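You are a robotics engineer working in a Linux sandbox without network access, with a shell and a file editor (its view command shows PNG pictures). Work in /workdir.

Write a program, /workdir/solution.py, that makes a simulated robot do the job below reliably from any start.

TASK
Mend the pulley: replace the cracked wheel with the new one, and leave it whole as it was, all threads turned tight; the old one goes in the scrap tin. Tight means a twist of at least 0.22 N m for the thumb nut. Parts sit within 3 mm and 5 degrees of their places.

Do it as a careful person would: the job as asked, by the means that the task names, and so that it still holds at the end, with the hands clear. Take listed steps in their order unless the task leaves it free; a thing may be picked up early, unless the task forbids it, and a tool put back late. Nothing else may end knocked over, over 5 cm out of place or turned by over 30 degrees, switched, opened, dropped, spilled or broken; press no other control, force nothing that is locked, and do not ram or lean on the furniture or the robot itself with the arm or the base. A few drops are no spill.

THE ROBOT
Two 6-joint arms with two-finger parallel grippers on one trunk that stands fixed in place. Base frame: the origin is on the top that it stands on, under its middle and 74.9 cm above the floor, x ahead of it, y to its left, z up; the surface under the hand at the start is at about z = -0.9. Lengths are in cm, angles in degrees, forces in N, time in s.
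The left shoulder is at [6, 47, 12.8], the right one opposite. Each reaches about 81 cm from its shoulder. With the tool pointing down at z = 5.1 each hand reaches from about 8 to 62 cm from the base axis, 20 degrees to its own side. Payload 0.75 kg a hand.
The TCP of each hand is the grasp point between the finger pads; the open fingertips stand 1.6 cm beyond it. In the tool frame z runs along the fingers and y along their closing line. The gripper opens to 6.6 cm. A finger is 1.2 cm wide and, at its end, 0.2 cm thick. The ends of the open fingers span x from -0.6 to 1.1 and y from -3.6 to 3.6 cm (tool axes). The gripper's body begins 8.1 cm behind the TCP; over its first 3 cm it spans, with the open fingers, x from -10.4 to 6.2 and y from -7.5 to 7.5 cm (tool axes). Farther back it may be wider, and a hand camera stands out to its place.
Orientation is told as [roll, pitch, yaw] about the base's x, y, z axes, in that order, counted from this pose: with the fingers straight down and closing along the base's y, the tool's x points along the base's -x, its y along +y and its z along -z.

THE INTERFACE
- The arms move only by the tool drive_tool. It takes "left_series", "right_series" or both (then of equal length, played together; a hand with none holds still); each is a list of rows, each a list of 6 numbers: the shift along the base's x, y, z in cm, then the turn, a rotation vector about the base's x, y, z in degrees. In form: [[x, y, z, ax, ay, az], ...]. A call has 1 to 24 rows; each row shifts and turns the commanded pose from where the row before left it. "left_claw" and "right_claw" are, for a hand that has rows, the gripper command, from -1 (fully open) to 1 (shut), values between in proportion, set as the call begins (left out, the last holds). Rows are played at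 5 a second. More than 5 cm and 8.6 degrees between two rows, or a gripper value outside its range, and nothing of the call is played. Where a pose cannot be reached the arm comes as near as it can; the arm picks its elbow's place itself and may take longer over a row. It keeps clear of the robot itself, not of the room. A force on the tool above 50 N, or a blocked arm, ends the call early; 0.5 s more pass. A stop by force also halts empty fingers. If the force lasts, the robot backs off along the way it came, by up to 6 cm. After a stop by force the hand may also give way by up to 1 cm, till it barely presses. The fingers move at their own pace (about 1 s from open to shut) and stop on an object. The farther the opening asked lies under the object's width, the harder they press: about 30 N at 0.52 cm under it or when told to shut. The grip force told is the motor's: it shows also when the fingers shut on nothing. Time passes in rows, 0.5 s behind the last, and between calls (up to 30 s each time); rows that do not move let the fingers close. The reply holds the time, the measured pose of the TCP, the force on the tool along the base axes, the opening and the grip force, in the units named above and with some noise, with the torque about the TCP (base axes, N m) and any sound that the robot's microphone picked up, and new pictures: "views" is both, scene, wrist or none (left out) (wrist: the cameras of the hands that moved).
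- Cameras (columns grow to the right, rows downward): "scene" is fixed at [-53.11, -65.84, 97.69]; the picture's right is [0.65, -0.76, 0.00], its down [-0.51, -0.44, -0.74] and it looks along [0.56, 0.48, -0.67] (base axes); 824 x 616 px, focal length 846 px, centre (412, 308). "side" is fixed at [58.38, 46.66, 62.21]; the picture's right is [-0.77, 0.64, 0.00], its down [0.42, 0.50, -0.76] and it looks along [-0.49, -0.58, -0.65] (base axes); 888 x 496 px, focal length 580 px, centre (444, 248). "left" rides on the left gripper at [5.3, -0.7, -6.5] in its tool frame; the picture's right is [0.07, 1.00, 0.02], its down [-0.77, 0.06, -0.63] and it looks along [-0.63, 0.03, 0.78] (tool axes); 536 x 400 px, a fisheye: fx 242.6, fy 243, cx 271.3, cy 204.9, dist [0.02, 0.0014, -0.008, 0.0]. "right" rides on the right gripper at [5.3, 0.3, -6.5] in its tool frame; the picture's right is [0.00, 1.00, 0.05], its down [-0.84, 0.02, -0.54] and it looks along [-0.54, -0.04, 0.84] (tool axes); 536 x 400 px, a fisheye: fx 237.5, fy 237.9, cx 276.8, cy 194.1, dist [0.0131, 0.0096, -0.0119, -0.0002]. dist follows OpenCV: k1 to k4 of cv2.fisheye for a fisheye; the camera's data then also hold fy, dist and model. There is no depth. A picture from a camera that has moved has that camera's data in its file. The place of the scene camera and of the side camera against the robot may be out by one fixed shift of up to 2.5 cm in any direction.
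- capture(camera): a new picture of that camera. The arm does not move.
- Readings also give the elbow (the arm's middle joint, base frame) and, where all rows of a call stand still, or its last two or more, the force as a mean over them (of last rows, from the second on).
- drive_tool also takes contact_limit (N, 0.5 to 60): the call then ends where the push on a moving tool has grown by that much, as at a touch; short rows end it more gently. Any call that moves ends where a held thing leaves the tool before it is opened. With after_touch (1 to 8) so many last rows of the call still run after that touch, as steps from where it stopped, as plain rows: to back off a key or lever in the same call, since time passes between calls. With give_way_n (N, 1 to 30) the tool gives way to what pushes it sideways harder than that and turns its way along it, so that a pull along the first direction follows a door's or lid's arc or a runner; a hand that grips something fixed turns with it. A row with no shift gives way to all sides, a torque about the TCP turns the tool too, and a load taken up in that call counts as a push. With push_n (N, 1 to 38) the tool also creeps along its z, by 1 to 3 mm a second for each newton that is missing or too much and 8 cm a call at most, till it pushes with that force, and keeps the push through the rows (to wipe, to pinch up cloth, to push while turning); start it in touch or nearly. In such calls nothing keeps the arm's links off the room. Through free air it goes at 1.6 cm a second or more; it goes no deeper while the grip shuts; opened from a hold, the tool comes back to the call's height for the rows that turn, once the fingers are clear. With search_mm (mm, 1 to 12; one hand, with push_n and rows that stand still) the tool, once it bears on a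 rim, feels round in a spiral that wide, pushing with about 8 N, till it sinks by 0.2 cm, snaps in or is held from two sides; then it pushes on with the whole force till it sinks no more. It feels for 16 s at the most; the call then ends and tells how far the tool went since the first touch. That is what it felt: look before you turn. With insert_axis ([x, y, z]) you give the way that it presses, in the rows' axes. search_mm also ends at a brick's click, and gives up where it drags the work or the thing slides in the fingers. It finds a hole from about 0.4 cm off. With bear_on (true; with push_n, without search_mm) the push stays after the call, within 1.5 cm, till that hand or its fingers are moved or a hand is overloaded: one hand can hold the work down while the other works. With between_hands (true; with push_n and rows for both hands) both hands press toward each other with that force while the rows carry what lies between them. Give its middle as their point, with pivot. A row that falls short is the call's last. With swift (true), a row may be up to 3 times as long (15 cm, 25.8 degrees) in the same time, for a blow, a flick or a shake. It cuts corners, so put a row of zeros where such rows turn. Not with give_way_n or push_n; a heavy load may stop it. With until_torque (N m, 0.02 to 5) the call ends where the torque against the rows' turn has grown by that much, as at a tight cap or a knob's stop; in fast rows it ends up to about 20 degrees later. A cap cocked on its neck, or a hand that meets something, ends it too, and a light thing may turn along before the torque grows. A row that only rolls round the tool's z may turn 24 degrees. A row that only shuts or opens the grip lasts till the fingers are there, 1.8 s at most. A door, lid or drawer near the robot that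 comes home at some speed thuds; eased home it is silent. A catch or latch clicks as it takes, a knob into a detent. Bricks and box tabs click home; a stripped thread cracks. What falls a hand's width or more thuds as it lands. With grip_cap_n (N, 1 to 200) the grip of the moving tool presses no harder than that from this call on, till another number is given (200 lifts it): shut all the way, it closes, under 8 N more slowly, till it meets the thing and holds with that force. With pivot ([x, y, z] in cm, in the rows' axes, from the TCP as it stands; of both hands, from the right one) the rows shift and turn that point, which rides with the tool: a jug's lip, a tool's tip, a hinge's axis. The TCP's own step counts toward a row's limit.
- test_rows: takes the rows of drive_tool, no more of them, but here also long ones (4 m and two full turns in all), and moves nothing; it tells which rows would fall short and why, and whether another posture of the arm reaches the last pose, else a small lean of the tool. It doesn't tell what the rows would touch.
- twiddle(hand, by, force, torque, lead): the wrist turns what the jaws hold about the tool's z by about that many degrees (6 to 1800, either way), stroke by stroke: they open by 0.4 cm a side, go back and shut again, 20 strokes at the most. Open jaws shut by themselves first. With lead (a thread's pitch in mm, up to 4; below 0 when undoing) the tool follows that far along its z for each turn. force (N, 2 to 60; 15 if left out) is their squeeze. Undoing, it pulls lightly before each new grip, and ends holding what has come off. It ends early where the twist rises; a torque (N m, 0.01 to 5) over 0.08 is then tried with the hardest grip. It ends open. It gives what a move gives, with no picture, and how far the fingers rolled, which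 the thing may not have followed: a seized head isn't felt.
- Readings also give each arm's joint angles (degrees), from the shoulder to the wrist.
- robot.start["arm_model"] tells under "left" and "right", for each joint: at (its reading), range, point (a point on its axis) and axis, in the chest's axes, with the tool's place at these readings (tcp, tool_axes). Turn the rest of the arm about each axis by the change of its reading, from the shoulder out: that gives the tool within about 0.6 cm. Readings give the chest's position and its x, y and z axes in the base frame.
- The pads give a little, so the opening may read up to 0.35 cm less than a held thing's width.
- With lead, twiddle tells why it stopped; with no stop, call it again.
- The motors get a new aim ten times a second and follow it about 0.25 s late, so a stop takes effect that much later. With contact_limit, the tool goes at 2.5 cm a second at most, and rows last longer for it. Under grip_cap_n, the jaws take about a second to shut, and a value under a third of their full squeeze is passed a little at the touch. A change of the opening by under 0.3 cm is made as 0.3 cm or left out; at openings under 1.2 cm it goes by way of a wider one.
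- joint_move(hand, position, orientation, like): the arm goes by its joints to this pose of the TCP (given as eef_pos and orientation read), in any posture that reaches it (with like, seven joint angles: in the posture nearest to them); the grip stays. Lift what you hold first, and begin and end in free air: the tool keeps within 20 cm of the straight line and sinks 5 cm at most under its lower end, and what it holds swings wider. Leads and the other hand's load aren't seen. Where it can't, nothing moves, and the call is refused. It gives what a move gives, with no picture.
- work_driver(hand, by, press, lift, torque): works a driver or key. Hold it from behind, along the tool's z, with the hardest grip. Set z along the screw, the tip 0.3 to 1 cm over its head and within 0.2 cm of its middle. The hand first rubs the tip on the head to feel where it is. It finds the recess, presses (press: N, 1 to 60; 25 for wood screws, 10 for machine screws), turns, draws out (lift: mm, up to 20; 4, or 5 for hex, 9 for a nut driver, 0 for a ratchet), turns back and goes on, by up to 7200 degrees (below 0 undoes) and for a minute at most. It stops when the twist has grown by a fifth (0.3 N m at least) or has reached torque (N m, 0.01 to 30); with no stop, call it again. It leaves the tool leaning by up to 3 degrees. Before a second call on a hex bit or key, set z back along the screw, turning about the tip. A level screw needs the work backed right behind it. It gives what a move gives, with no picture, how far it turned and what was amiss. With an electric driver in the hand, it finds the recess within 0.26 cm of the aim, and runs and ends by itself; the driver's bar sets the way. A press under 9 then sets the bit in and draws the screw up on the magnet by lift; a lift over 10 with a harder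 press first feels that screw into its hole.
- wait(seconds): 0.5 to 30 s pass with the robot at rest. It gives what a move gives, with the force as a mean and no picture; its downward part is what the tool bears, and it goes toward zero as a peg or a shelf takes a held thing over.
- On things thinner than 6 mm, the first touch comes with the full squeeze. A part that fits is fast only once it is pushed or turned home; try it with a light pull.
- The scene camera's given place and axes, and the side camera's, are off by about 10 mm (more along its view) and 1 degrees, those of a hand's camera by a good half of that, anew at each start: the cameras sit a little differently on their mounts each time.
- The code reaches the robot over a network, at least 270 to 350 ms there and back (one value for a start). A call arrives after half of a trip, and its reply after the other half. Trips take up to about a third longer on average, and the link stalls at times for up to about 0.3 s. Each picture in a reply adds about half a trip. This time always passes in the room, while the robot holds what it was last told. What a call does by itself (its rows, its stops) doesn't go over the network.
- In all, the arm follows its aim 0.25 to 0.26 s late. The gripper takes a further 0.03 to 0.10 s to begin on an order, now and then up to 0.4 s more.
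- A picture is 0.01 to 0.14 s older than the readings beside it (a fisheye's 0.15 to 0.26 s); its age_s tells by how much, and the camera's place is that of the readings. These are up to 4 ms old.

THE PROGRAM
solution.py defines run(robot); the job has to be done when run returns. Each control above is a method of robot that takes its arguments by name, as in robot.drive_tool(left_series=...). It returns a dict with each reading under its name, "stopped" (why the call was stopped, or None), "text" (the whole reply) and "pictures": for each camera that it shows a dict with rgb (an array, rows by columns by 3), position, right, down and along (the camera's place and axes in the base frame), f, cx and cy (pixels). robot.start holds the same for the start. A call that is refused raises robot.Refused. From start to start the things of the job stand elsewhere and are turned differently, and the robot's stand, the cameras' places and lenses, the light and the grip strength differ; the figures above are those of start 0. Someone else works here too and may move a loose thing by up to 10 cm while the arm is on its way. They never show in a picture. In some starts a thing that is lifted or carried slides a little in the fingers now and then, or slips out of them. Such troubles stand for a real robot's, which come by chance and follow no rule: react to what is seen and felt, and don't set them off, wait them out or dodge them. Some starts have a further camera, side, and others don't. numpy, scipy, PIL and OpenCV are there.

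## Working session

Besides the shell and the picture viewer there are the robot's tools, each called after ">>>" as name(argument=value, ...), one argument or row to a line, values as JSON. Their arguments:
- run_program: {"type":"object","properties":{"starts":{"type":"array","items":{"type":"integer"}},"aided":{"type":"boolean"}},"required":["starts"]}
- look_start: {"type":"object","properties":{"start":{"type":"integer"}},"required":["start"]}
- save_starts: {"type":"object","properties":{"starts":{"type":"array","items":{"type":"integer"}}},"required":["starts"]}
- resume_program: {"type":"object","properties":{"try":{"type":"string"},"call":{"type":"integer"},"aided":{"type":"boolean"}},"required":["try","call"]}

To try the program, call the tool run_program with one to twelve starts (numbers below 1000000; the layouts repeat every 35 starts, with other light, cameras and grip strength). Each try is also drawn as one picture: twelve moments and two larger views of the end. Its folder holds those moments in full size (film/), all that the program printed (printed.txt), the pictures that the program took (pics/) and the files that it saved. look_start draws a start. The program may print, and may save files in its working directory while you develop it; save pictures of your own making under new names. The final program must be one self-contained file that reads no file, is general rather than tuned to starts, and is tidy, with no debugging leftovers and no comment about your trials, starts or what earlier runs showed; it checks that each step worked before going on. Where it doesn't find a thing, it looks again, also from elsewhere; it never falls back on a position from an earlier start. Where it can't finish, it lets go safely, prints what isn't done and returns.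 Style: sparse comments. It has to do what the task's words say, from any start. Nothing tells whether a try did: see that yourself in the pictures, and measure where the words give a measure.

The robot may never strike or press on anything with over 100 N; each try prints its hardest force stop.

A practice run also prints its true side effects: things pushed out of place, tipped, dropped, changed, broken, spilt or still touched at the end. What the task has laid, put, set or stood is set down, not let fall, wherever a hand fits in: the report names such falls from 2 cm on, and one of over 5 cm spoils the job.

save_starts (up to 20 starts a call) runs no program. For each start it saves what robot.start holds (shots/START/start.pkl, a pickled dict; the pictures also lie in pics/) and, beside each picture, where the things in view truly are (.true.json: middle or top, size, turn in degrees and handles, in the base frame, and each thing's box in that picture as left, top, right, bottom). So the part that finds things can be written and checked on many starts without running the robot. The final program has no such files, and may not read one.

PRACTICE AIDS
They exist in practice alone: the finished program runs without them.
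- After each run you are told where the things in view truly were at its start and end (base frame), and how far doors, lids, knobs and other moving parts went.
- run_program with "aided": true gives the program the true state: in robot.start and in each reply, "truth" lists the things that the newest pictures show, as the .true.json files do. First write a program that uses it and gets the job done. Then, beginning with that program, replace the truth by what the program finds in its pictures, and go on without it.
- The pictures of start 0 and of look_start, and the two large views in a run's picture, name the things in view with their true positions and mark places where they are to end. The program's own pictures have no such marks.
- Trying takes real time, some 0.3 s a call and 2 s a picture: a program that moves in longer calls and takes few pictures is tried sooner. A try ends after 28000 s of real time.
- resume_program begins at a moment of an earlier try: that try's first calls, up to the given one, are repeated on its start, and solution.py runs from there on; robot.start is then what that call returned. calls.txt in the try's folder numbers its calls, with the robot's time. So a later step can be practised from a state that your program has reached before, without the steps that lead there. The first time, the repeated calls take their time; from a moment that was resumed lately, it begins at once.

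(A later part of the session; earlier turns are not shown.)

```bash
cd /workdir && cat src/30_arm.py src/40_bench.py
```

```text
# ---------------------------------------------------------------- the arms

JOINTS = [0, 1, 3, 4, 5, 6]
SLACK = np.array([0.22, 0.65, 0.45, 0.0, 0.15, 0.2]) * DEG  # how far friction holds a joint short of its aim
SAG = np.array([0.0, -1.05, -0.6, 0.0, 0.0, 0.0]) * DEG  # how far a joint's aim lies over where it comes to rest
MAX_ROLL = 162 * DEG
MAX_REACH = 54.8
MIN_REACH = 20.0  # nearer than this, the hand has to slant to keep off the arm's own base
PINCH = np.array([0.25, 0.0, 1.0])  # the middle of the pads' ends, in tool axes


def leaning(angle):
    rotation = turn([0, angle, 0])
    return frame(PINCH - rotation @ PINCH, rotation)


class Arm:
    """One arm, worked with its fingers down.

    The true joint angles are the motors' readings plus an offset that is found by sight.
    The roll is the hand's yaw, counted from the direction in which the arm points.
    The place is the TCP's position and the roll, as they would be without a lean.
    """

    def __init__(self, robot, side):
        self.robot, self.side, self.sign = robot, side, 1 if side == "left" else -1
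        model, chest = robot.start["arm_model"][side], UP * robot.start["chest position"][2]
        self.zero = np.radians(model["at"])[JOINTS]
        self.points = np.array(model["point"])[JOINTS] + chest
        axes = np.array(model["axis"])[JOINTS]
        self.axes = axes / norm(axes)[:, None]
        self.tool = frame(model["tcp"] + chest, Rotation.from_matrix(np.transpose(model["tool_axes"])).as_matrix())
        self.shoulder = self.points[1, :2]
        self.joints, self.offset, self.lean = self.zero, np.zeros(6), 0.0
        self.read(robot.start)
        self.aim, self.sag, self.lead = self.joints + SAG, SAG, np.zeros(6)
        self.place = np.r_[self.position, self.roll]
        self.mount = inverse(self.pose) @ Shot(robot.start["pictures"][side]).pose
        self.held = self.grasp = None

    def forward(self, joints):
        """The tool's pose and the Jacobian."""
        pose, axes, points = np.eye(4), [], []
        for axis, point, angle in zip(self.axes, self.points, joints - self.zero):
            axes.append(pose[:3, :3] @ axis)
            points.append(carry(pose, point))
            rotation = turn(axis * angle)
            pose = pose @ frame(point - rotation @ point, rotation)
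        pose = pose @ self.tool
        return pose, np.c_[np.cross(axes, pose[:3, 3] - points), axes].T

    def solve(self, goal, joints):
        for _ in range(25):
            pose, jacobian = self.forward(joints)
            step = np.linalg.solve(jacobian, gap(goal, pose))
            joints = joints + step / max(1, np.abs(step).max() / 0.3)
            if np.abs(step).max() < 1e-4:
                return joints
        raise Trouble(f"the {self.side} arm cannot reach there")

    def read(self, reply):
        self.reply = reply
        rotation = Rotation.from_euler("xyz", self.reading("orientation"), degrees=True).as_matrix()
        self.joints = self.solve(frame(self.reading("eef_pos"), rotation @ FINGERS_DOWN),
                                 np.radians(self.reading("joint angles"))[JOINTS])

    def reading(self, name):
        return self.reply[f"{self.side}_{name}"]

    @property
    def opening(self):
        return self.reading("gripper_width")

    @property
    def pose(self):
        return self.forward(self.joints + self.offset)[0]

    @property
    def position(self):
        return (self.pose @ leaning(-self.lean))[:3, 3]

    @property
    def roll(self):
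        wrist = self.sign * self.joints[5]
        return wrist + wrap(yaw_of(self.pose) - self.heading(self.position) - wrist)

    @property
    def drift(self):
        return norm(self.position[:2] - self.place[:2])

    def heading(self, position):
        return np.arctan2(position[..., 1] - self.shoulder[1], position[..., 0] - self.shoulder[0])

    def stretch(self, position):
        return norm(position[..., :2] - self.shoulder)

    def joints_for(self, place):
        heading = self.heading(place)
        seed = np.r_[-self.sign * heading, self.joints[1:5], self.sign * place[3]]
        slant = 4.5 * DEG * np.clip(MIN_REACH - self.stretch(place), 0, 6)
        goal = nudged(hand_down(place[:3], heading + place[3]) @ leaning(self.lean),
                      [0, 0, 0, -slant * np.sin(heading), slant * np.cos(heading), 0])
        return self.solve(goal, seed) - self.offset

    def reaches(self, position):
        return self.stretch(position) < MAX_REACH

    def roll_for(self, position, yaw):
        return wrap(yaw - self.heading(position))

    def play(self, aims, opening=None, picture=False, **options):
        """Drive the motors through the aims. Tells whether until_torque ended the move."""
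        if opening is not None:
            options[f"{self.side}_claw"] = float(np.clip(1 - 2 * opening / FULL_OPENING, -1, 1))
        for first in range(0, len(aims), 24):
            part = aims[first:first + 24]
            poses = [self.forward(aim)[0] for aim in [self.aim, *part]]
            rows = np.array([gap(b, a) for a, b in zip(poses, poses[1:])]) / spread_of(1, 1)
            if picture and first + 24 >= len(aims):
                options["views"] = "wrist"
            self.read(self.robot.drive_tool(**{f"{self.side}_series": rows.tolist()}, **options,
                                            swift=bool(norm(rows[:, 3:]).max() > 8.5)))
            self.aim = part[-1]
            if self.reply["stopped"]:
                self.aim, self.lead = self.joints, np.zeros(6)
                if "until_torque" in options and "torque" in self.reply["stopped"]:
                    self.place[3] = self.roll
                    return True
                self.place = np.r_[self.position, self.roll]
                raise Trouble(self.reply["stopped"])
            if "out of reach" in self.reply["text"]:
                self.aim, self.place = self.joints + self.sag + self.lead * SLACK, np.r_[self.position, self.roll]
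                raise Trouble(f"the {self.side} arm cannot reach there")
        return False

    def anchor(self):
        """Make the commanded pose, which rows only ever shift, equal to the aim."""
        pose = self.forward(self.aim)[0]
        orientation = Rotation.from_matrix(pose[:3, :3] @ FINGERS_DOWN).as_euler("xyz", degrees=True)
        self.read(self.robot.joint_move(hand=self.side, position=pose[:3, 3].tolist(),
                                        orientation=orientation.tolist(), like=self.reading("joint angles")))

    def go(self, position, roll=None, lean=None, step=2.2, learn=0.9, **options):
        """Move in a straight line, leading each joint by its friction.

        learn is the part of the remaining error that later moves allow for; it is for free air only.
        """
        way = np.r_[position, self.place[3] if roll is None else roll] - self.place
        leans = [self.lean, self.lean if lean is None else lean]
        count = 1 + int(max(norm(way[:3]) / step, abs(way[3]) / (14 * DEG), np.ptp(leans) / (4 * DEG))
                        + min(norm(way[:3]), 1))
        goal, aims = self.joints_for(self.place), []
        for part in (1 - np.cos(np.linspace(0, np.pi, count + 1)[1:])) / 2:
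            self.lean = np.interp(part, [0, 1], leans)
            before, goal = goal, self.joints_for(self.place + part * way)
            self.lead = np.clip(self.lead + (goal - before) / (0.1 * DEG), -1, 1)
            aims.append(goal + self.sag + self.lead * SLACK)
        self.place = self.place + way
        self.play(aims, **options)
        jacobian = self.forward(goal)[1]
        error = jacobian @ (goal - self.joints)
        if norm(error[:3]) > 2.5 or norm(error[3:]) > 8 * DEG or learn and self.reading("force")[2] > 15:
            self.relax()
            raise Trouble(f"the {self.side} arm was held up on its way")
        self.sag = self.sag + learn * np.linalg.solve(jacobian, error * [1, 1, 1, 0.5, 0.5, 0.5])

    def above(self, position, height):
        """A point on a slanting approach, along which no joint has to turn back."""
        heading = self.heading(position)
        return position + height * np.array([-0.25 * np.sin(heading), 0.25 * np.cos(heading), 1])

    def creep(self, position):
        """Come down exactly onto a point in short steps, each correcting the last."""
        for height in (1.3, 0.9, 0.55, 0.25, 0.0):
            self.go(self.above(position, height), step=0.5, learn=0.6)

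    def sink(self, z, push=5.0):
        """Go straight down to a height, or until the hand bears on something. Returns the height reached."""
        limit = np.clip(self.reading("force")[2], 3, 6) + push
        while z + 0.1 < self.position[2] < self.place[2] + 1.0 and self.reading("force")[2] < limit:
            self.go(self.place[:3] - np.clip(self.place[2] - z, 0.1, 0.3) * UP, learn=0)
        return self.position[2]

    def keep_height(self):
        """Count the height that the hand has come to as the one aimed at."""
        place = np.r_[self.place[:2], self.position[2], self.place[3]]
        self.sag, self.place = self.sag + self.joints_for(self.place) - self.joints_for(place), place

    def recentre(self):
        """Go back to the place aimed at, if the free hand has drifted off it."""
        place = self.place
        if norm(self.position - place[:3]) > 0.25:
            self.place = np.r_[self.position, place[3]]
            self.sag = self.sag + 0.7 * (self.joints_for(place) - self.joints_for(self.place))
            self.go(place[:3], learn=0)

    def twist(self, angle, rise=0.0, rate=22 * DEG, **options):
        """Turn the wrist while the other joints rest, free to follow what is held."""
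        start, self.lead = self.place, np.zeros(6)
        self.place = start + [0, 0, rise, angle]
        places = np.linspace(start, self.place, 2 + int(abs(angle) / rate))[1:]
        return self.play([self.joints_for(place) + self.sag for place in places], **options)

    def set_opening(self, opening):
        self.twist(0, opening=opening)

    def relax(self):
        """Stay where the hand is, without pushing."""
        self.place, self.lead = np.r_[self.position, self.roll], np.zeros(6)
        count = 1 + int(np.abs(self.joints + self.sag - self.aim).max() / (2 * DEG))
        self.play(np.linspace(self.aim, self.joints + self.sag, count + 1)[1:])

    def look(self):
        self.play([self.aim] * 2, picture=True)
        return self.shot(self.reply["pictures"][self.side], self.joints, self.opening)

    def shot(self, picture, joints, opening=FULL_OPENING):
        shot = Shot(picture, self.forward(joints + self.offset)[0] @ self.mount)
        mask_fingers(shot, self.mount, opening)
        return shot


# ---------------------------------------------------------------- the bench

TABLE = Grid((-14, 50), (-46, 46), 0.4)
FIXTURES = [disc(4.8, -2, 5.5), disc(3.6, 5.5, 11.5)] + [
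    shape for y in (-47, 47) for shape in (Prism((16, 10.5), 0.5, -2, 1.5, (1, y)), disc(6.0, 0, 18, (6, y)))]
# Balls round the hand in tool axes: x, y, z, radius. Those of a finger count y from its pad.
HAND_BALLS = np.array([[5.3, 0, -7.3, 1.9], [3, 0, -11, 3.2], [0, 6, -9.8, 2.5], [0, -6, -9.8, 2.5],
                       [-8.8, 0, -11.3, 3.9], [-3.5, 0, -11, 3.5], [0, 0, -20, 4.5]])
FINGER_BALLS = np.array([[0.3, 2.0, -4.5, 2.5], [0.3, 0.7, -1.0, 0.9], [0.3, 0.1, 1.1, 0.5]])


def solid_distance(prism, points):
    side = prism.distance(points[..., :2])
    over = np.maximum(points[..., 2] - prism.high, prism.low - points[..., 2])
    return np.hypot(np.maximum(side, 0), np.maximum(over, 0)) + np.minimum(np.maximum(side, over), 0)


class Bench:
    """What is known of the table: the pulley, the loose things and the free room."""

    def __init__(self):
        self.pose, self.scale, self.things = None, 1.0, []
        self.open_air = np.full((1, 1, 1), 30.0)

    @property
    def z(self):
        return self.pose[2, 3]

    def point(self, xy, z):
        return carry(self.pose, np.r_[xy, z] * self.scale)

    def seat_of(self, thing):
        return level(self.point(thing.seat, thing.seat_height), yaw_of(self.pose) + thing.seat_yaw)

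    def model(self):
        """The rims and the solids of the pulley as far as it is put together."""
        rims, solids = list(BOARD_RIMS), [PLATE, *POSTS]
        for thing in self.things:
            if thing.seated:
                solids.append(thing.body.moved(thing.seat, thing.seat_height))
                if isinstance(thing, Nut) and thing.home:
                    rims += [(rim.moved(thing.seat, thing.seat_height), *rest) for rim, *rest in thing.rims]
        return rims, solids

    def fit_pulley(self, shot, guesses, spread):
        rims, solids = self.model()
        return fit_pose(shot, guesses, self.scale, rims, spread, solids)

    def spot_pulley(self, shot):
        """Rough poses of the pulley in a picture."""
        grid, guesses = Grid((-4, 42), (-32, 32), 0.5), []
        for z in (-0.5, -2.0, 1.0):
            score, xy, yaw = best(grid, *match(shot, grid, PULLEY_PATTERN, z, self.scale, np.arange(0, 180, 4) * DEG))
            guesses.append((score, level([*xy, z], same_way(yaw, self.pose))))
        return [pose for _, pose in sorted(guesses, key=lambda guess: -guess[0])]

    def spot(self, shot, thing, grid=TABLE):
        """The best match for a thing that lies on the table or on something else: its score and rough pose."""
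        ground, found = self.ground(grid.xy, thing), []
        for z in [self.z] if thing.oblong or thing.pose is None else np.unique(ground):
            pattern = [row for row in thing.pattern if z == self.z or row[0] != "table"]
            scores, yaws = match(shot, grid, pattern, z, thing.scale, HALF_TURN if thing.oblong else [0])
            there = ground < z + 2.4 if thing.oblong else ground == z
            score, xy, yaw = best(grid, np.where(there, scores - 0.15 * (z > self.z), -1), yaws)
            found.append((score, level([*xy, z], same_way(yaw, thing.pose))))
        return max(found, key=lambda row: row[0])

    def spot_standing(self, shot, thing, grid, flat_score, flat):
        """The thing's pose if it stands on its rim, or lies tipped, rather than flat."""
        if isinstance(thing, Nut) and flat_score > 0.7:
            guesses = [level(flat[:3, 3], yaw) @ Nut.tipped for yaw in FULL_TURN[::6]]
            pose, agreement = fit_pose(shot, guesses, thing.scale, thing.rims, spread_of((1, 1, 0.1), 5))
            note('tipped', agreement, yaw_of(pose) / DEG)  #dbg
            if agreement > 0.8:
                return level([*pose[:2, 3], flat[2, 3]], yaw_of(pose))
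        for _ in range(2):
            score, xy, yaw = best(grid, *match(shot, grid, thing.standing, self.z, thing.scale, FULL_TURN))
            grid = Grid.around(xy, thing.body.half[0] + 2.5, 0.07)
        note('standing', thing.name, score, xy, yaw / DEG)  #dbg
        needed = 0.7 if isinstance(thing, Nut) else max(flat_score + 0.07, 0.86)
        return level([*xy, self.z], yaw) if score > needed else None

    def solids(self, ignored=None):
        """Each known solid on the table: its shape, pose and scale."""
        return [(shape, self.pose, self.scale) for shape in (BOARD, PLATE, *POSTS)] + [
            (thing.body, thing.pose, thing.scale) for thing in self.things
            if thing.pose is not None and thing is not ignored]

    def ground(self, xy, thing):
        """The height at which the thing would come to lie at each place."""
        ground = np.full(xy.shape[:-1], self.z)
        for shape, pose, scale in self.solids(thing):
            top = pose[2, 3] + (Tin.floor if shape is Tin.body else shape.high * scale)
            inside = shape.distance(carry(inverse(pose), at_height(xy, top))[..., :2] / scale) < 0
            ground[inside] = np.maximum(ground[inside], top)
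        return ground

    def map_table(self, shots):
        """Map whatever is neither bare table nor a known thing. It is taken to rise steeply, as the leaflet does."""
        free = np.max([TABLE.view(shot, shot.layers["table"], self.z) for shot in shots], 0) > 0.3
        ground = at_height(TABLE.xy, self.z + 0.5)
        free |= np.minimum(self.things_distance(ground), self.fixture_distance(ground) - 1) < 1.5
        free = cv2.morphologyEx(free.astype(np.uint8), cv2.MORPH_CLOSE, np.ones((5, 5), np.uint8))
        free = cv2.morphologyEx(free, cv2.MORPH_OPEN, np.ones((7, 7), np.uint8))
        centre, unknown = self.pose[:2, 3], 1 - free.astype(np.float32)
        rays = TABLE.xy[::2, ::2] - centre
        depth = norm(rays) * np.mean([TABLE.lookup(unknown, centre + part * rays) for part in np.linspace(0, 1, 99)], 0)
        heights = unknown[::2, ::2] * np.minimum(1 + 1.5 * depth, 29)
        cell = 2 * TABLE.cell
        self.open_air = cell * distance_transform_edt(heights.T[..., None] <= np.arange(0, 48, cell))

    def fixture_distance(self, points):
        pole = np.hypot(points[..., 0] + 0.3 * (points[..., 2] - 8), points[..., 1]) - 2.3
        return np.min([pole] + [solid_distance(shape, points) for shape in FIXTURES], 0)

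    def things_distance(self, points, ignored=None, hollow=False):
        distances = []
        for shape, pose, scale in self.solids(ignored):
            local = carry(inverse(pose), points) / scale
            if hollow and shape is Tin.body:
                wall = np.abs(shape.distance(local[..., :2]) + 0.3) - 0.3
                distances.append(np.hypot(np.maximum(wall, 0), np.maximum(local[..., 2] - shape.high, 0)))
            else:
                distances.append(solid_distance(shape, local) * scale)
        return np.min(distances, 0)

    def room(self, points, ignored=None):
        """The distance to the nearest obstacle."""
        cells = (points - at_height(TABLE.xy[0, 0], self.z)) / (2 * TABLE.cell)
        unknown = map_coordinates(self.open_air, np.moveaxis(cells, -1, 0), order=1, mode="nearest")
        return np.min([unknown, self.fixture_distance(points), self.things_distance(points, ignored, True)], 0)

    def clearance(self, arm, places, opening, thing=None, lean=0.0):
        """The room round the hand, and round the thing in it, at each place (x, y, z, roll)."""
        fingers = FINGER_BALLS + [0, opening / 2, 0, 0]
        balls = np.r_[HAND_BALLS, fingers, fingers * [1, -1, 1, 1]]
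        balls[:, :3] = carry(leaning(lean), balls[:, :3])
        if thing is not None:
            rim = thing.body.outline(14)[0] * thing.scale + [thing.grip_x, 0]
            balls = np.r_[balls, at_height(at_height(rim, TIP), 0)]
        yaw = (arm.heading(places) + places[:, 3])[:, None]
        x, y, z = -balls[:, 0], balls[:, 1], -balls[:, 2] + 0 * yaw
        offsets = np.stack([x * np.cos(yaw) - y * np.sin(yaw), x * np.sin(yaw) + y * np.cos(yaw), z], -1)
        return (self.room(places[:, None, :3] + offsets, thing) - balls[:, 3]).min(1)
```

```bash
cd /workdir && sed -n 1,400p src/50_job.py
```

```text
# ---------------------------------------------------------------- the job

CRUISE = 14.0  # the hand's height over the table when it carries
LOOKOUTS = [(20, 22, 25), (7, 23, 25)]
MORE_LOOKOUTS = [(14, 32, 22), (26, 30, 22), (17, 12, 22), (21, 3, 22)]
LEANS = (36 * DEG, -44 * DEG)  # as far as the hand can lean either way with its fingertips at the table
REST = (20, 35, 24)
SNUG, TIGHT_ENOUGH, TIGHT = 0.17, 0.29, 0.42  # N m over the twist that is read while a nut runs free


class Job:
    def __init__(self, robot):
        self.robot = robot
        self.arms = [Arm(robot, "left"), Arm(robot, "right")]
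        self.bench = Bench()
        self.nuts = [Nut(1.0, stud) for stud in STUDS]
        self.strap = Strap(1.0, np.zeros(2))
        self.old = self.new = self.tin = None
        self.blocked_spots = []

    # ---- moving about

    def use(self, arm):
        for other in self.arms:
            if other is not arm:
                self.rest(other)
        return arm

    def rest(self, arm):
        position = np.array(REST) * [1, arm.sign, 1]
        if norm(arm.place[:3] - position) > 3:
            self.travel(arm, position, arm.roll_for(position, 0))

    def rise(self, arm):
        z = self.bench.z + CRUISE
        if arm.place[2] < z - 0.5:
            arm.go(np.r_[arm.place[:2], z], lean=0.0, step=1.0 if arm.held else 1.6)

    def travel(self, arm, position, roll):
        """Go to a place at or above cruising height, round whatever stands in the way."""
        if self.bench.pose is None:
            return arm.go(position, roll)
        self.rise(arm)
        start, end = arm.place, np.r_[position, roll]
        middle = (start + end) / 2
        vias = np.array([middle] + [[x, y, middle[2], turned] for x in range(9, 28, 3) for y in range(-28, 29, 4)
                                    for turned in (start[3], middle[3], end[3])])
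        parts = np.linspace(0, 1, 14)[:, None, None]
        paths = np.r_[start + parts * (vias - start), vias + parts * (end - vias)]
        room = self.bench.clearance(arm, paths.reshape(-1, 4), arm.opening, arm.held).reshape(len(paths), -1)
        room = np.minimum(room, np.minimum(arm.stretch(paths) - 14, MAX_REACH + 2 - arm.stretch(paths)))
        lack = np.maximum(min(2.0, room[0, 0], room[-1, 0]) - room.min(0), 0)
        choice = np.argmin(40 * lack + norm(vias - start) + norm(end - vias) + (np.arange(len(vias)) > 0))
        note('travel', arm.side, start, end, vias[choice] if choice else '', room[:, choice].min())  #dbg
        if choice:
            arm.go(vias[choice, :3], vias[choice, 3])
        arm.go(position, roll)

    def hover(self, arm, place):
        self.travel(arm, np.r_[place[:2], self.bench.z + CRUISE], place[3])

    def grip_places(self, arm, thing, positions, yaws):
        """The hand's places for holding a thing whose foot is at the positions."""
        middle = arm.grasp[:3, 3] if arm.held is thing else [thing.grip_x, 0, TIP + thing.tips]
        hands = positions + np.c_[middle[0] * np.cos(yaws) + middle[1] * np.sin(yaws),
                                  middle[0] * np.sin(yaws) - middle[1] * np.cos(yaws), middle[2] + 0 * yaws]
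        return np.c_[hands, arm.roll_for(hands, yaws)]

    def grip_place(self, arm, thing, position, yaw):
        return self.grip_places(arm, thing, position, np.array([yaw]))[0]

    def best_yaw(self, arm, thing, pose, square=False):
        """The hand's yaw that leaves most room when it holds the thing at the pose."""
        yaws = yaw_of(pose) + np.arange(0, 360, 180 if thing.oblong or square else 10) * DEG
        places = self.grip_places(arm, thing, pose[:3, 3], yaws)
        room = np.min([self.bench.clearance(arm, places + [0, 0, lift, 0], self.open_for(thing), thing)
                       for lift in (0, 4, 8, 12)], 0)
        score = np.minimum(room, 2.5) - 0.1 * np.abs(places[:, 3]) - 99 * (np.abs(places[:, 3]) > MAX_ROLL)
        score[0] += thing.oblong and not thing.seated  # so that it goes back the same way round
        note('best_yaw', thing.name, places[score.argmax()], room[score.argmax()])  #dbg
        return yaws[score.argmax()]

    @staticmethod
    def open_for(thing):
        return min(thing.width + 1.5, FULL_OPENING)

    # ---- looking

    def survey(self):
        """Find the pulley and the loose things, and calibrate both hands on the way."""
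        bench, views, sightings = self.bench, [], []
        bench.pose, bench.things = None, [*self.nuts, self.strap, *(Wheel(1.0, stud) for stud in STUDS)]
        for part in bench.things:
            part.seated = part.home = True
        for arm in self.arms:
            _, y, z = arm.position
            for index, lookout in enumerate([(22, np.clip(arm.sign * y, 10, 36), max(z, 26)), *LOOKOUTS]):
                position = np.array(lookout) * [1, arm.sign, 1]
                arm.go(position, arm.roll_for(position, 0), opening=FULL_OPENING)
                if index:
                    arm.look()
                    views.append((arm, arm.reply["pictures"][arm.side], arm.joints))
                else:
                    arm.anchor()
            self.rest(arm)
            pictures = [self.robot.start["pictures"][arm.side]] + [view[1] for view in views if view[0] is arm]
            blend = Shot(dict(pictures[0], rgb=np.mean([picture["rgb"] for picture in pictures], 0)))
            arm.mount, agreement = fit_mount(blend, arm.mount)
            note('mount', agreement)  #dbg
            if agreement < 0.6:
                raise Trouble(f"the {arm.side} camera does not show its fingers")

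        def sight(arm, picture, joints):
            shot = arm.shot(picture, joints)
            guesses = [] if bench.pose is None else [bench.pose]
            pose, agreement = bench.fit_pulley(shot, guesses + bench.spot_pulley(shot), spread_of(1.5, 4))
            note('sighting', arm.side, agreement, pose[:3, 3])  #dbg
            if agreement > 0.7:
                sightings.append((arm, joints, view_from(shot.pose, pose, bench.scale)))
                if bench.pose is None:
                    bench.pose = level(pose[:3, 3], yaw_of(pose))
                self.calibrate(sightings)

        for view in views:
            sight(*view)
        if not sightings:
            raise Trouble("the pulley was not found")
        main = self.nearest_arm(bench.pose[:3, 3])
        for arm in sorted(self.arms, key=lambda arm: arm is main):
            near, far = sorted(STUDS, key=lambda stud: arm.stretch(bench.point(stud, 0)))
            for stud, z in [(near, 18)] + [(near, 14), (far, 14)] * (arm is main):
                place = self.sighting_place(arm, stud, z)
                self.travel(self.use(arm), place[:3], place[3])
                arm.look()
                views.append((arm, arm.reply["pictures"][arm.side], arm.joints))
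                sight(*views[-1])
        shots = [arm.shot(picture, joints) for arm, picture, joints in views]
        self.tell_wheels_apart(shots[2 * len(LOOKOUTS):])
        self.tin = Tin(1.0)
        for thing in (self.tin, self.new):
            bench.things.append(thing)
            if not self.recognise(thing, shots):
                self.search(thing)
        bench.map_table(shots)

    def calibrate(self, sightings):
        """Fit the pulley's pose and size, and the joints' offsets, to the sightings of it."""
        bench, first = self.bench, self.bench.pose
        spread = np.r_[3, 3, 3, 0.2, 0.06, [1.5 * DEG] * 12]

        def adopt(guess):
            values = guess * spread
            bench.pose, bench.scale = nudged(first, np.r_[values[:3], 0, 0, values[3]]), 1 + values[4]
            self.arms[0].offset, self.arms[1].offset = values[5:11], values[11:]

        def residuals(guess):
            adopt(guess)
            misses = [guess]
            for arm, joints, view in sightings:
                seen = arm.forward(joints + arm.offset)[0] @ arm.mount @ inverse(
                    frame(view[:3, 3] * bench.scale, view[:3, :3]))
                misses.append(gap(seen, bench.pose) / spread_of(0.05 * (norm(view[:3, 3]) / 22) ** 2, 0.3))
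            return np.concatenate(misses)

        adopt(least_squares(residuals, np.zeros(len(spread)), loss="soft_l1", f_scale=2).x)
        note('calibrate', bench.pose[:3, 3], bench.scale * 100, self.arms[0].offset / DEG, self.arms[1].offset / DEG)  #dbg
        for part in bench.things:
            part.scale, part.pose = bench.scale, bench.seat_of(part)

    def tell_wheels_apart(self, shots):
        """The cracked wheel is the one that is weathered brown."""
        bench = self.bench
        wheels = [thing for thing in bench.things if isinstance(thing, Wheel)]
        sides = at_height([[x, y] for x in (-0.8, 0, 0.8) for y in (-2.35, 2.35)], Wheel.body.high) * bench.scale
        colours = np.array([[sample(shot.rgb, shot.pixels(carry(wheel.pose, sides))) for shot in shots]
                            for wheel in wheels])
        brownness = np.median(np.log(colours + 8) @ WARM, (1, 2))
        note('brownness', brownness)  #dbg
        if np.ptp(brownness) < 0.15:
            raise Trouble("the cracked wheel cannot be told from the good one")
        worn = wheels[brownness.argmax()]
        self.old, self.new = CrackedWheel(bench.scale, worn.seat), Wheel(bench.scale, worn.seat)
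        self.old.pose, self.old.seated = worn.pose, True
        bench.things[bench.things.index(worn)] = self.old

    def nearest_arm(self, *positions):
        return min(self.arms, key=lambda arm: max(arm.stretch(position) for position in positions))

    def recognise(self, thing, shots, grid=TABLE):
        """Find a loose thing in the pictures, and note its pose."""
        for shot, other in itertools.product(shots, self.bench.things):
            if type(other) is type(thing) and other is not thing:
                shot.mask_round(carry(other.pose, other.corners()))
        spotted = sorted(((*self.bench.spot(shot, thing, grid), shot) for shot in shots), key=lambda row: -row[0])
        spread = spread_of((1, 1, 0.01), (0.01, 0.01, 5 if thing.oblong else 0.01))
        thing.upside_down = False
        for score, guess, shot in spotted[:3]:
            pose, agreement = fit_pose(shot, [guess], thing.scale, thing.rims, spread) if score > 0.5 else (guess, 0)
            note('recognise', thing.name, score, agreement, guess[:3, 3], pose[:3, 3], yaw_of(pose) / DEG)  #dbg
            if agreement < 0.6 and thing.standing and thing.pose is not None:
                standing = self.bench.spot_standing(shot, thing, grid, score, guess)
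                if standing is not None:
                    thing.pose, thing.on_rim = standing, True
                    return True
            if agreement > 0.45 or score > 0.7:
                thing.pose, thing.on_rim = pose if agreement > 0.45 else guess, False
                return True
        note('not recognised', thing.name, [row[0] for row in spotted])  #dbg
        return False

    def search(self, thing):
        """Look for a thing from all lookouts, the nearest first."""
        lookouts = [(arm, np.array(lookout) * [1, arm.sign, 1]) for arm in self.arms
                    for lookout in LOOKOUTS + MORE_LOOKOUTS]
        if thing.pose is not None:
            lookouts.sort(key=lambda lookout: norm(lookout[1] - thing.position))
        for arm, position in lookouts:
            self.travel(self.use(arm), position, arm.roll_for(position, 0))
            if self.recognise(thing, [self.look(arm)]):
                return
        raise Trouble(f"the {thing.name} was not found")

    def look(self, arm):
        shot = arm.look()
        if arm.held:
            shot.mask_round(carry(arm.pose @ arm.grasp, arm.held.corners(40)))
        return shot

    def confirm(self, arm, thing):
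        """Look at a loose thing from above. Tells whether it still lies where it did."""
        before = thing.pose
        if not self.recognise(thing, [self.look(arm)], Grid.around(thing.position, 19, 0.3)):
            self.search(thing)
            return False
        turned = thing.oblong and abs(wrap(yaw_of(thing.pose) - yaw_of(before), np.pi)) > 12 * DEG
        return norm(gap(thing.pose, before)[:2]) < 1.5 and not turned

    def viewpoint(self, arm, xy, height, yaw):
        """The hand's place at a height over the table, or the nearest that it reaches."""
        limit = MAX_REACH - 0.6 * (height - CRUISE)
        position = np.r_[arm.shoulder + (xy - arm.shoulder) * min(1, limit / arm.stretch(xy)), self.bench.z + height]
        return np.r_[position, np.clip(arm.roll_for(position, yaw), -MAX_ROLL, MAX_ROLL)]

    def sighting_place(self, arm, stud, height=CRUISE):
        """The hand's place over a stud, with its camera over that end of the board."""
        yaw = yaw_of(self.bench.pose) + np.pi * (stud[0] > 0)
        return self.viewpoint(arm, self.bench.point(stud, 0)[:2], height, yaw)

    def take_bearings(self, arm, stud):
        """Correct the arm's offsets by a close look at the pulley."""
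        bench = self.bench
        self.hover(arm, self.sighting_place(arm, stud))
        for spread in (spread_of(0.3, 0.15), spread_of(1, 1)):
            shot = self.look(arm)
            seen, agreement = bench.fit_pulley(shot, [bench.pose], spread)
            note('bearings', agreement, gap(bench.pose @ inverse(seen) @ arm.pose, arm.pose) / spread_of(1, 1))  #dbg
            if agreement > 0.65:
                arm.offset = arm.solve(bench.pose @ inverse(seen) @ arm.pose, arm.joints + arm.offset) - arm.joints
                shot.pose = arm.pose @ arm.mount
                return shot
        raise Trouble("the pulley is not seen where it should be")

    def check_grasp(self, arm):
        """See how the held thing sits in the fingers."""
        thing = arm.held
        arm.look()
        if not self.grips(arm, thing):
            raise Trouble(f"the {thing.name} is no longer in the fingers")
        shot = Shot(arm.reply["pictures"][arm.side], arm.mount)
        guesses = [nudged(arm.grasp, [x, 0, z]) for z in (0, 0.5) for x in (0, 0.6, -0.6)]
        for tilt in (4, 0.1):
            grasp, agreement = fit_pose(shot, guesses, thing.scale, thing.rims,
                                        spread_of((0.3, 0.1, 0.3), (0.5, tilt, 0.5)))
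            note('grasp', thing.name, agreement, arm.grasp[:3, 3], grasp[:3, 3], grasp[:2, 2] / DEG, grasp[1, 0] / DEG)  #dbg
            if agreement > 0.45:
                arm.grasp = grasp
            if thing.oblong or abs(grasp[0, 2]) > 3 * DEG:
                break
            guesses = [frame(arm.grasp[:3, 3], FINGERS_DOWN)]  # a slighter tilt cannot be told from none

    @staticmethod
    def grips(arm, thing):
        return -0.5 < arm.opening - thing.width < 0.2 and arm.reading("gripper_force") > 5

    # ---- taking and putting

    def bring(self, thing, put, goal):
        """Take a thing and put it, by way of the table if it needs another grip or the other arm."""
        for _ in range(5):
            arm = next((arm for arm in self.arms if arm.held is thing), None) or self.take(thing, goal)
            if thing.upside_down:
                self.turn_over(arm, thing)
            elif not arm.reaches(goal) or self.askew(arm) and put not in (self.lay_down, self.scrap):
                self.lay_down(arm, thing, self.nearest_arm(goal))
            else:
                return put(arm, thing)
        raise Trouble(f"no good grip on the {thing.name}")

    @staticmethod
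    def askew(arm):
        return abs(arm.grasp[0, 2]) > 7 * DEG or abs(arm.grasp[2, 3] - TIP - arm.held.tips) > 0.45

    def persist(self, step, attempts=8):
        for left in reversed(range(attempts)):
            try:
                self.recover()
                return step()
            except Trouble as trouble:
                note('TROUBLE', trouble)  #dbg
                if not left:
                    raise
                print(f"Trying again: {trouble}")

    def recover(self):
        """Note what has left the fingers, let go of what is not to be carried, and lift the hands."""
        for arm in self.arms:
            thing = arm.held
            if thing:
                arm.play([arm.aim] * 3)
                if not self.grips(arm, thing):
                    below = arm.pose @ arm.grasp
                    seat, arm.held = self.bench.seat_of(thing), None
                    thing.seated = norm(gap(below, seat)[:2]) < 1.5
                    thing.pose = seat if thing.seated else level([*below[:2, 3], self.bench.z], yaw_of(below))
            if not arm.held and arm.reading("gripper_force") > 5:
                arm.set_opening(arm.opening + 1.5)
            if self.bench.pose is not None:
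                self.rise(arm)

    def take(self, thing, goal):
        """Pick a thing up, if possible with an arm that also reaches the goal. Returns that arm."""
        for _ in range(6):
            arm = self.nearest_arm(thing.position, goal)
            if not arm.reaches(thing.position):
                arm = self.nearest_arm(thing.position)
            self.use(arm)
            if thing.seated and isinstance(thing, Nut):
                self.unscrew(arm, thing)
                break
            yaw = self.best_yaw(arm, thing, thing.pose, thing.seated)
            arm.set_opening(FULL_OPENING)
            if thing.seated:
                thing.seat_yaw = yaw - yaw_of(self.bench.pose)
                self.take_bearings(arm, self.stud_for(thing, yaw))
            self.hover(arm, self.grip_place(arm, thing, thing.position, yaw))
            if thing.seated or self.confirm(arm, thing):
                if not thing.on_rim:
                    self.close_on(arm, thing, yaw)
                    break
                self.topple(arm, thing, yaw)
        else:
            raise Trouble(f"the {thing.name} keeps moving")
        arm.held, arm.grasp = thing, frame(carry(inverse(arm.pose), thing.position), FINGERS_DOWN)
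        thing.pose, thing.seated = None, False
        self.rise(arm)
        self.check_grasp(arm)
        return arm

    def stud_for(self, thing, yaw):
        """The stud that a part goes on; for the strap, the one on the camera's side."""
        return STUDS[int(np.cos(yaw - yaw_of(self.bench.pose)) < 0)] if thing is self.strap else thing.seat

    def topple(self, arm, thing, yaw):
        """Tip a thing from its rim onto its foot with the shut fingertips."""
        start, end = (self.grip_place(arm, thing, carry(thing.pose, [0, y, 0.8 * thing.width - thing.tips]), yaw)
                      for y in (-2.4, 0.6))
        arm.go(arm.above(start[:3], 1.7), start[3], opening=0)
        arm.creep(start[:3])
        arm.go(end[:3], step=0.3, learn=0, contact_limit=20)
        note('topple', st(arm), tr('thumb nut'))  #dbg
        self.rise(arm)

    def close_on(self, arm, thing, yaw):
        """Lower the open fingers round a thing, with a last look on the way, and shut them."""
        entry = (thing.body.high * thing.scale - thing.tips + 0.3) * UP
        place = self.grip_place(arm, thing, thing.position, yaw)
        arm.go(arm.above(place[:3] + entry, 2.0), place[3], opening=self.open_for(thing))
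        spread = spread_of((0.5, 0.5, 0.02 if thing.seated else 0.3), (0.01, 0.01, 3 if thing.oblong else 0.01))
        shot, fits = arm.look(), []
        for thing.upside_down in (False, True) if isinstance(thing, Nut) and not thing.seated else (False,):
            fits.append((*fit_pose(shot, [thing.pose], thing.scale, thing.rims, spread), thing.upside_down))
        pose, agreement, thing.upside_down = max(fits, key=lambda row: row[1])
        note('close_on', thing.name, np.array([row[1] for row in fits]), thing.position, gap(pose, thing.pose) / spread_of(1, 1))  #dbg
        if agreement < (0.3 if thing.seated else 0.5):
            thing.seated = False
            raise Trouble(f"the {thing.name} is not seen under the hand")
        if not thing.seated:
            thing.pose = pose
        if thing.oblong:
            yaw += wrap(yaw_of(thing.pose) - yaw, np.pi)
        place = self.grip_place(arm, thing, thing.position, yaw)
        arm.go(arm.above(place[:3] + entry, 1.7), place[3])
        arm.creep(place[:3] + entry)
        if arm.sink(place[2]) > place[2] + 0.45:
            raise Trouble(f"the fingers did not get round the {thing.name}")
        note('down', arm.position - place[:3], st(arm))  #dbg
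        arm.set_opening(0)
        note('shut', arm.position - place[:3], thing.width, st(arm))  #dbg
```

```bash
cd /workdir && sed -n 400,760p src/50_job.py
```

```text
        note('shut', arm.position - place[:3], thing.width, st(arm))  #dbg
        if not self.grips(arm, thing):
            raise Trouble(f"the fingers missed the {thing.name}")

    def set_down(self, arm, thing, position, yaw):
        """Carry the held thing over the position, lower it until it rests, and let go."""
        self.hover(arm, self.grip_place(arm, thing, position, yaw))
        self.check_grasp(arm)
        place = self.grip_place(arm, thing, position, yaw)
        arm.go(arm.above(place[:3] + 3.5 * UP, 1.7), place[3])
        arm.creep(place[:3] + 3.5 * UP)
        place[2] = arm.position[2] + position[2] - carry(arm.pose @ arm.grasp, thing.corners())[:, 2].min()
        arm.go(place[:3] + 1.0 * UP, step=0.4, learn=0)
        height = arm.sink(place[2] - 2.5) - place[2]
        note('set_down', thing.name, height, st(arm))  #dbg
        if height > 0.8:
            raise Trouble(f"the {thing.name} met something before it was down")
        self.let_go(arm)
        self.rise(arm)

    def let_go(self, arm):
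        thing = arm.held
        arm.relax()
        pose = arm.pose @ arm.grasp
        thing.pose, arm.held = level(pose[:3, 3], yaw_of(pose)), None
        arm.set_opening(self.open_for(thing))

    def lay_down(self, arm, thing, taker=None, leans=()):
        """Lay the held thing on bare table, within the taker's reach and where the hand has room to lean."""
        bench = self.bench
        ahead, aside, far = (40, 44, 48) if leans else (36, 36, MAX_REACH - 0.7)
        spots = at_height(Grid((0, ahead), (-aside, aside), 0.7).xy.reshape(-1, 2), bench.z)
        stretch = np.array([arm.stretch(spots), (taker or arm).stretch(spots)])
        spots = spots[(stretch.min(0) > 22) & (stretch.max(0) < far)]
        spots = spots[(bench.room(spots + 0.5 * UP, thing) > thing.width / 2)
                      & (bench.ground(spots[:, :2], thing) == bench.z)]
        if not len(spots):
            raise Trouble(f"there is no room to lay the {thing.name} down")
        if leans:  # across the arm's own plane, in which the wrist would pass its dead point
            yaws = arm.heading(spots)[:, None] + np.radians([-125, -105, -85, -65, 65, 85, 105, 125])
        else:
            yaws = np.tile(yaw_of(bench.pose) + np.arange(0, 360, 45) * DEG, len(spots))
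        spots, yaws = np.repeat(spots, 8, 0), yaws.ravel()
        places = self.grip_places(arm, thing, spots, yaws)
        opening = self.open_for(thing)
        room = np.min([bench.clearance(arm, places + [0, 0, lift, 0], opening, thing) for lift in (0, 6, 12)]
                      + [bench.clearance(arm, places, opening, thing, lean) for lean in leans], 0)
        shared = np.max([other.stretch(spots) for other in self.arms], 0) < MAX_REACH + 8
        rolls = np.abs(places[:, 3])
        score = (np.minimum(room, 3.5) + 3 * np.minimum(room, 1) - 0.04 * norm(spots - bench.pose[:3, 3])
                 - 1.5 * shared - 0.1 * np.maximum(10 - spots[:, 0], 0) - 0.1 * rolls - 99 * (rolls > MAX_ROLL))
        for spot in self.blocked_spots:
            score -= 2 * (norm(spots - spot) < 5)
        choice = score.argmax()
        note('lay_down', thing.name, places[choice], room[choice])  #dbg
        if leans and room[choice] < 0:
            raise Trouble(f"there is no room to turn the {thing.name} over")
        self.blocked_spots.append(spots[choice])
        self.set_down(arm, thing, spots[choice], yaws[choice])
        self.blocked_spots.pop()

    def turn_over(self, arm, nut):
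        """Turn a nut right side up, first onto its rim and then onto its collar."""
        self.lay_down(arm, nut, leans=LEANS)
        x, y, z = carry(level(nut.position, yaw_of(arm.pose)), PINCH)
        for middle in (0.6 * nut.scale, nut.width / 2):
            arm.go([x, y, z + 3.5])
            arm.go([x, y, z + 3.5], lean=LEANS[0])
            arm.go([x, y, z + 2.2], step=0.5)
            arm.sink(z + middle, push=3)
            arm.look(); note('flip', arm.position - [x, y, z], st(arm), tr('thumb nut'))  #dbg
            arm.set_opening(0)
            if not self.grips(arm, nut):  # it has toppled on by itself
                arm.set_opening(self.open_for(nut))
                break
            arm.go([x, y, z + 3.5], step=0.6)
            arm.go([x, y, z + 3.5], lean=LEANS[1])
            arm.go([x, y, z + 2.6], step=0.5)
            arm.sink(z, push=3)
            arm.relax()
            arm.set_opening(self.open_for(nut))
            arm.look(); note('flipped', arm.position - [x, y, z], st(arm), tr('thumb nut'))  #dbg
        self.rise(arm)

    def find_tin(self, arm):
        """Look at the tin from beside it, past what the hand holds."""
        yaws = np.repeat(np.arange(0, 360, 15) * DEG, 2)
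        for _ in range(3):
            over = at_height(self.tin.position[:2], self.bench.z + 24)
            hands = np.array([carry(level(over, yaw), [3, 15 * (-1) ** index, 0]) for index, yaw in enumerate(yaws)])
            places = np.c_[hands, arm.roll_for(hands, yaws)]
            room = np.minimum(self.bench.clearance(arm, places, FULL_OPENING), 5)
            awkward = ((arm.stretch(hands) - 33) / 8) ** 2 + 0.5 * np.abs(places[:, 3])
            place = places[np.argmax(room - awkward - np.maximum(10 - hands[:, 0], 0))]  # keep over the table
            self.travel(self.use(arm), place[:3], place[3])
            self.confirm(arm, self.tin)
            if not self.use(arm).reaches(self.tin.position):
                raise Trouble("the tin is out of this arm's reach")
            if norm(self.tin.position[:2] - over[:2]) < 1.5:
                return
        raise Trouble("the tin is not where it was last seen")

    def scrap(self, arm, wheel):
        self.find_tin(arm)
        floor = level([*self.tin.position[:2], self.bench.z + Tin.floor], yaw_of(self.tin.pose))
        self.set_down(arm, wheel, floor[:3, 3], self.best_yaw(arm, wheel, floor))
        self.confirm(arm, wheel)
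        self.find_tin(arm)
        x, y, z = carry(inverse(self.tin.pose), wheel.position)
        if Tin.body.distance(np.array([x, y])) > -1.5 or z > 1:
            raise Trouble("the cracked wheel is not in the tin")

    def seat(self, arm, part):
        """Put a wheel or the strap on the studs."""
        seat = self.bench.seat_of(part)
        yaw = self.best_yaw(arm, part, seat, square=True)
        self.take_bearings(arm, self.stud_for(part, yaw))
        self.slip_on(arm, part, seat[:3, 3], yaw, 0.9)
        self.let_go(arm)
        part.pose, part.seated = seat, True
        self.rise(arm)
        pose, agreement = fit_pose(arm.look(), [seat], part.scale, part.rims, spread_of((0.05, 0.05, 0.3), 0.5))
        note('seated', part.name, agreement, gap(pose, seat) / spread_of(1, 1))  #dbg
        if agreement < 0.35 or norm(gap(pose, seat)[:3]) > 1.0:
            raise Trouble(f"the {part.name} does not sit in its place")

    def slip_on(self, arm, part, position, yaw, tolerance):
        """Lower the held part over the studs until its foot is at the position."""
        entry = (self.bench.point(part.seat, STUD_TOP)[2] + 0.3 - position[2]) * UP
        for aside in (0, 0, 0.15, -0.15):
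            target = carry(level(position, yaw), [aside, 0, 0])
            place = self.grip_place(arm, part, target, yaw)
            arm.go(arm.above(place[:3] + entry, 2.2), place[3])
            self.check_grasp(arm)
            if self.askew(arm):
                raise Trouble(f"the {part.name} sits askew in the fingers")
            place = self.grip_place(arm, part, target, yaw)
            arm.creep(place[:3] + entry)
            note('entry', part.name, arm.position - place[:3] - entry, st(arm))  #dbg
            height = arm.sink(place[2] - 1.0) - place[2]
            note('sunk', part.name, arm.position - place[:3], st(arm))  #dbg
            if height < tolerance:
                return
            arm.go(place[:3] + entry + 0.7 * UP, step=1.0, learn=0)
        raise Trouble(f"the {part.name} did not go over the stud")

    # ---- the threads

    def stroke_range(self, arm, nut):
        """The widest run of rolls in which the hand can turn over a nut."""
        rolls = np.linspace(-MAX_ROLL, MAX_ROLL, 55)
        places = np.c_[np.tile(self.bench.point(nut.seat, nut.seat_height + 4.5), (len(rolls), 1)), rolls]
        room = self.bench.clearance(arm, places, self.open_for(nut), nut)
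        runs = np.split(rolls, np.flatnonzero(room < min(1.2, np.median(room))))
        widest = max(runs, key=len)
        note('stroke_range', widest[[0, -1]] / DEG, room.min())  #dbg
        return widest[0], widest[-1]

    def nut_height(self, arm, nut):
        """See how far a nut on its stud stands over the strap."""
        shot, seat = self.take_bearings(arm, nut.seat), self.bench.seat_of(nut)
        pose, agreement = fit_pose(shot, [nut.pose, nudged(seat, THREAD * UP), seat], nut.scale, nut.rims,
                                   spread_of((0.01, 0.01, 0.5), 0.01))
        note('nut_height', agreement, gap(pose, seat)[:3], tr('thumb nut'))  #dbg
        if agreement < 0.5:
            nut.seated = nut.threaded = nut.home = False
            raise Trouble("the nut is not seen on its stud")
        height = np.clip(pose[2, 3] - seat[2, 3], 0, THREAD * nut.scale)
        nut.pose = nudged(seat, height * UP)
        return height

    def grip_nut(self, arm, nut, roll, grip_x=0.0):
        """Take hold of a nut that is on its stud."""
        arm.set_opening(self.open_for(nut))
        self.nut_height(arm, nut)
        position = carry(level(nut.position, arm.heading(nut.position) + roll), [grip_x, 0, TIP + nut.tips])
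        arm.go(arm.above(position + 1.2 * UP, 1.9), roll)
        arm.creep(position + 1.2 * UP)
        if abs(arm.sink(position[2]) - position[2]) > 0.3:
            raise Trouble("the fingers did not get round the nut")
        arm.keep_height()
        self.shut_on_nut(arm, nut)

    def shut_on_nut(self, arm, nut):
        arm.set_opening(0)
        note('shut_on_nut', arm.position - arm.place[:3], st(arm))  #dbg
        if not self.grips(arm, nut) or norm(arm.position - arm.place[:3]) > 0.55:
            raise Trouble("the fingers missed the nut")

    def regrip_nut(self, arm, nut, roll):
        arm.set_opening(self.open_for(nut))
        arm.twist(roll - arm.place[3])
        arm.recentre()
        self.shut_on_nut(arm, nut)

    def turn_nut(self, arm, nut, angle, **options):
        """Turn the gripped nut, following its thread. Tells whether its twist ended the stroke."""
        lead, (z, roll) = PITCH * nut.scale / (2 * np.pi), arm.place[2:]
        stopped = arm.twist(angle, lead * angle, **options)
        arm.place[2] = z + lead * (arm.place[3] - roll)
        nut.pose = nudged(nut.pose, (arm.place[2] - z) * UP)
        note('turn_nut', angle / DEG, arm.position - arm.place[:3], st(arm), tr('thumb nut'))  #dbg
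        if not self.grips(arm, nut):
            raise Trouble("the fingers came off the nut")
        return stopped

    @staticmethod
    def comes_off(arm):
        """Try the gripped nut with a light pull."""
        place, z = arm.place, arm.position[2]
        arm.go(np.r_[place[:2], z + 0.6], step=0.3, learn=0)
        note('pull', arm.position[2] - z, st(arm))  #dbg
        if arm.position[2] > z + 0.3 and arm.reading("force")[2] > -11:
            return True
        arm.place = place
        arm.twist(0)
        return False

    def unscrew(self, arm, nut):
        low, high = self.stroke_range(arm, nut)
        self.grip_nut(arm, nut, low)
        nut.threaded = nut.home = False
        for _ in range(int(20 * np.pi / (high - low))):
            self.turn_nut(arm, nut, high - low)
            z = arm.position[2]
            if nut.position[2] > self.bench.point(nut.seat, nut.seat_height + THREAD / 2)[2] and self.comes_off(arm):
                nut.pose = nudged(nut.pose, (arm.position[2] - z) * UP)
                return
            self.regrip_nut(arm, nut, low)
        raise Trouble("the nut does not come off")

    def start_nut(self, arm, nut):
        """Set the held nut on its stud and turn it until the thread has taken."""
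        low, high = self.stroke_range(arm, nut)
        start = self.bench.point(nut.seat, nut.seat_height + THREAD)
        self.take_bearings(arm, nut.seat)
        self.slip_on(arm, nut, start, arm.heading(start) + high - DEG, 0.25)
        arm.place[2] = arm.position[2] - 0.5
        nut.pose = level(start)
        self.turn_nut(arm, nut, low - arm.place[3], rate=14 * DEG)
        arm.place[2] = arm.position[2]
        if self.comes_off(arm):
            raise Trouble("the thread did not take")
        arm.held, nut.seated, nut.threaded = None, True, True
        arm.set_opening(self.open_for(nut))
        self.rise(arm)

    def comes_snug(self, arm, nut, angle):
        """Turn the gripped nut on, slowly if it is nearly home. Tells whether it has come to bear on the strap."""
        nearly_home = nut.position[2] < self.bench.point(nut.seat, nut.seat_height + 1.8 * PITCH)[2]
        count, rate = (1 + int(abs(angle) / (55 * DEG)), 5 * DEG) if nearly_home else (1, 20 * DEG)
        return any(arm.reading("wrist_torque")[2] > nut.drag + SNUG
                   or self.turn_nut(arm, nut, angle / count, rate=rate, until_torque=SNUG)
                   or arm.drift > 0.45 for _ in range(count))

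    def run_down(self, nut):
        """Turn a nut down its thread until it bears on the strap."""
        arm = self.use(self.nearest_arm(nut.position))
        low, high = self.stroke_range(arm, nut)
        self.grip_nut(arm, nut, high)
        twists = []
        for _ in range(int(30 * np.pi / (high - low))):
            self.turn_nut(arm, nut, -4 * DEG)
            twists.append(arm.reading("wrist_torque")[2])
            nut.drag = min(np.median(twists), 0.15)
            if self.comes_snug(arm, nut, low - arm.place[3]):
                break
            self.regrip_nut(arm, nut, high)
        arm.set_opening(self.open_for(nut))
        nut.threaded = nut.home = self.nut_height(arm, nut) < 0.3
        if not nut.home:
            raise Trouble("the nut does not come down on the strap")

    def tighten(self, nut):
        """Turn a nut on in small steps until it is tight, or until the pads have slipped on it several times."""
        twists = []
        for _ in range(3):
            if not nut.home:
                self.screw_on(nut)
            arm = self.use(self.nearest_arm(nut.position))
            low, high = self.stroke_range(arm, nut)
            self.grip_nut(arm, nut, (low + high) / 2 + 20 * DEG, grip_x=0.3)
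            for _ in range(20):
                self.turn_nut(arm, nut, -2 * DEG)
                twists.append(arm.reading("wrist_torque")[2] - nut.drag)
                if twists[-1] >= TIGHT or arm.drift > 0.5:
                    break
            note('twists', np.array(twists), nut.drag)  #dbg
            arm.set_opening(self.open_for(nut))
            self.rise(arm)
            if twists[-1] >= TIGHT:
                return
            nut.home = max(twists) > SNUG
        if sorted(twists)[-2] < TIGHT_ENOUGH:
            raise Trouble("the nut does not come tight")

    # ---- the whole

    def take_off(self, part):
        self.bring(part, self.lay_down, self.bench.seat_of(part)[:3, 3])

    def put_on(self, part):
        self.bring(part, self.seat, self.bench.seat_of(part)[:3, 3])

    def screw_on(self, nut):
        if not nut.threaded:
            self.bring(nut, self.start_nut, self.bench.seat_of(nut)[:3, 3])
        self.run_down(nut)

    def steps(self):
        first, second = self.nuts
        return [
            ("find the pulley, the new wheel and the tin", self.survey),
            ("take the first nut off", lambda: self.take_off(first)),
            ("take the second nut off", lambda: self.take_off(second)),
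            ("take the strap off", lambda: self.take_off(self.strap)),
            ("put the cracked wheel in the tin", lambda: self.bring(self.old, self.scrap, self.tin.position)),
            ("fit the new wheel", lambda: self.put_on(self.new)),
            ("put the strap back", lambda: self.put_on(self.strap)),
            ("screw the first nut on", lambda: self.screw_on(first)),
            ("screw the second nut on", lambda: self.screw_on(second)),
            # Tightening one nut slackens the other, so they take turns.
            ("tighten the first nut", lambda: self.tighten(first)),
            ("tighten the second nut", lambda: self.tighten(second)),
            ("go over the first nut again", lambda: self.tighten(first)),
            ("go over the second nut again", lambda: self.tighten(second)),
        ]

    def withdraw(self):
        for arm in self.arms:
            if arm.held:
                self.lay_down(arm, arm.held)
        self.use(None)


def run(robot):
    job = Job(robot)
    steps = job.steps()
    try:
        while steps:
            note('STEP', steps[0][0])  #dbg
            job.persist(steps[0][1])
            steps.pop(0)
        print("The pulley is mended.")
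    except (Trouble, robot.Refused) as trouble:
        print(f"Gave up: {trouble}. Not done: {'; '.join(name for name, _ in steps)}.")
    try:
        job.persist(job.withdraw, attempts=3)
    except (Trouble, robot.Refused) as trouble:
        print(f"The hands could not be cleared: {trouble}")
```

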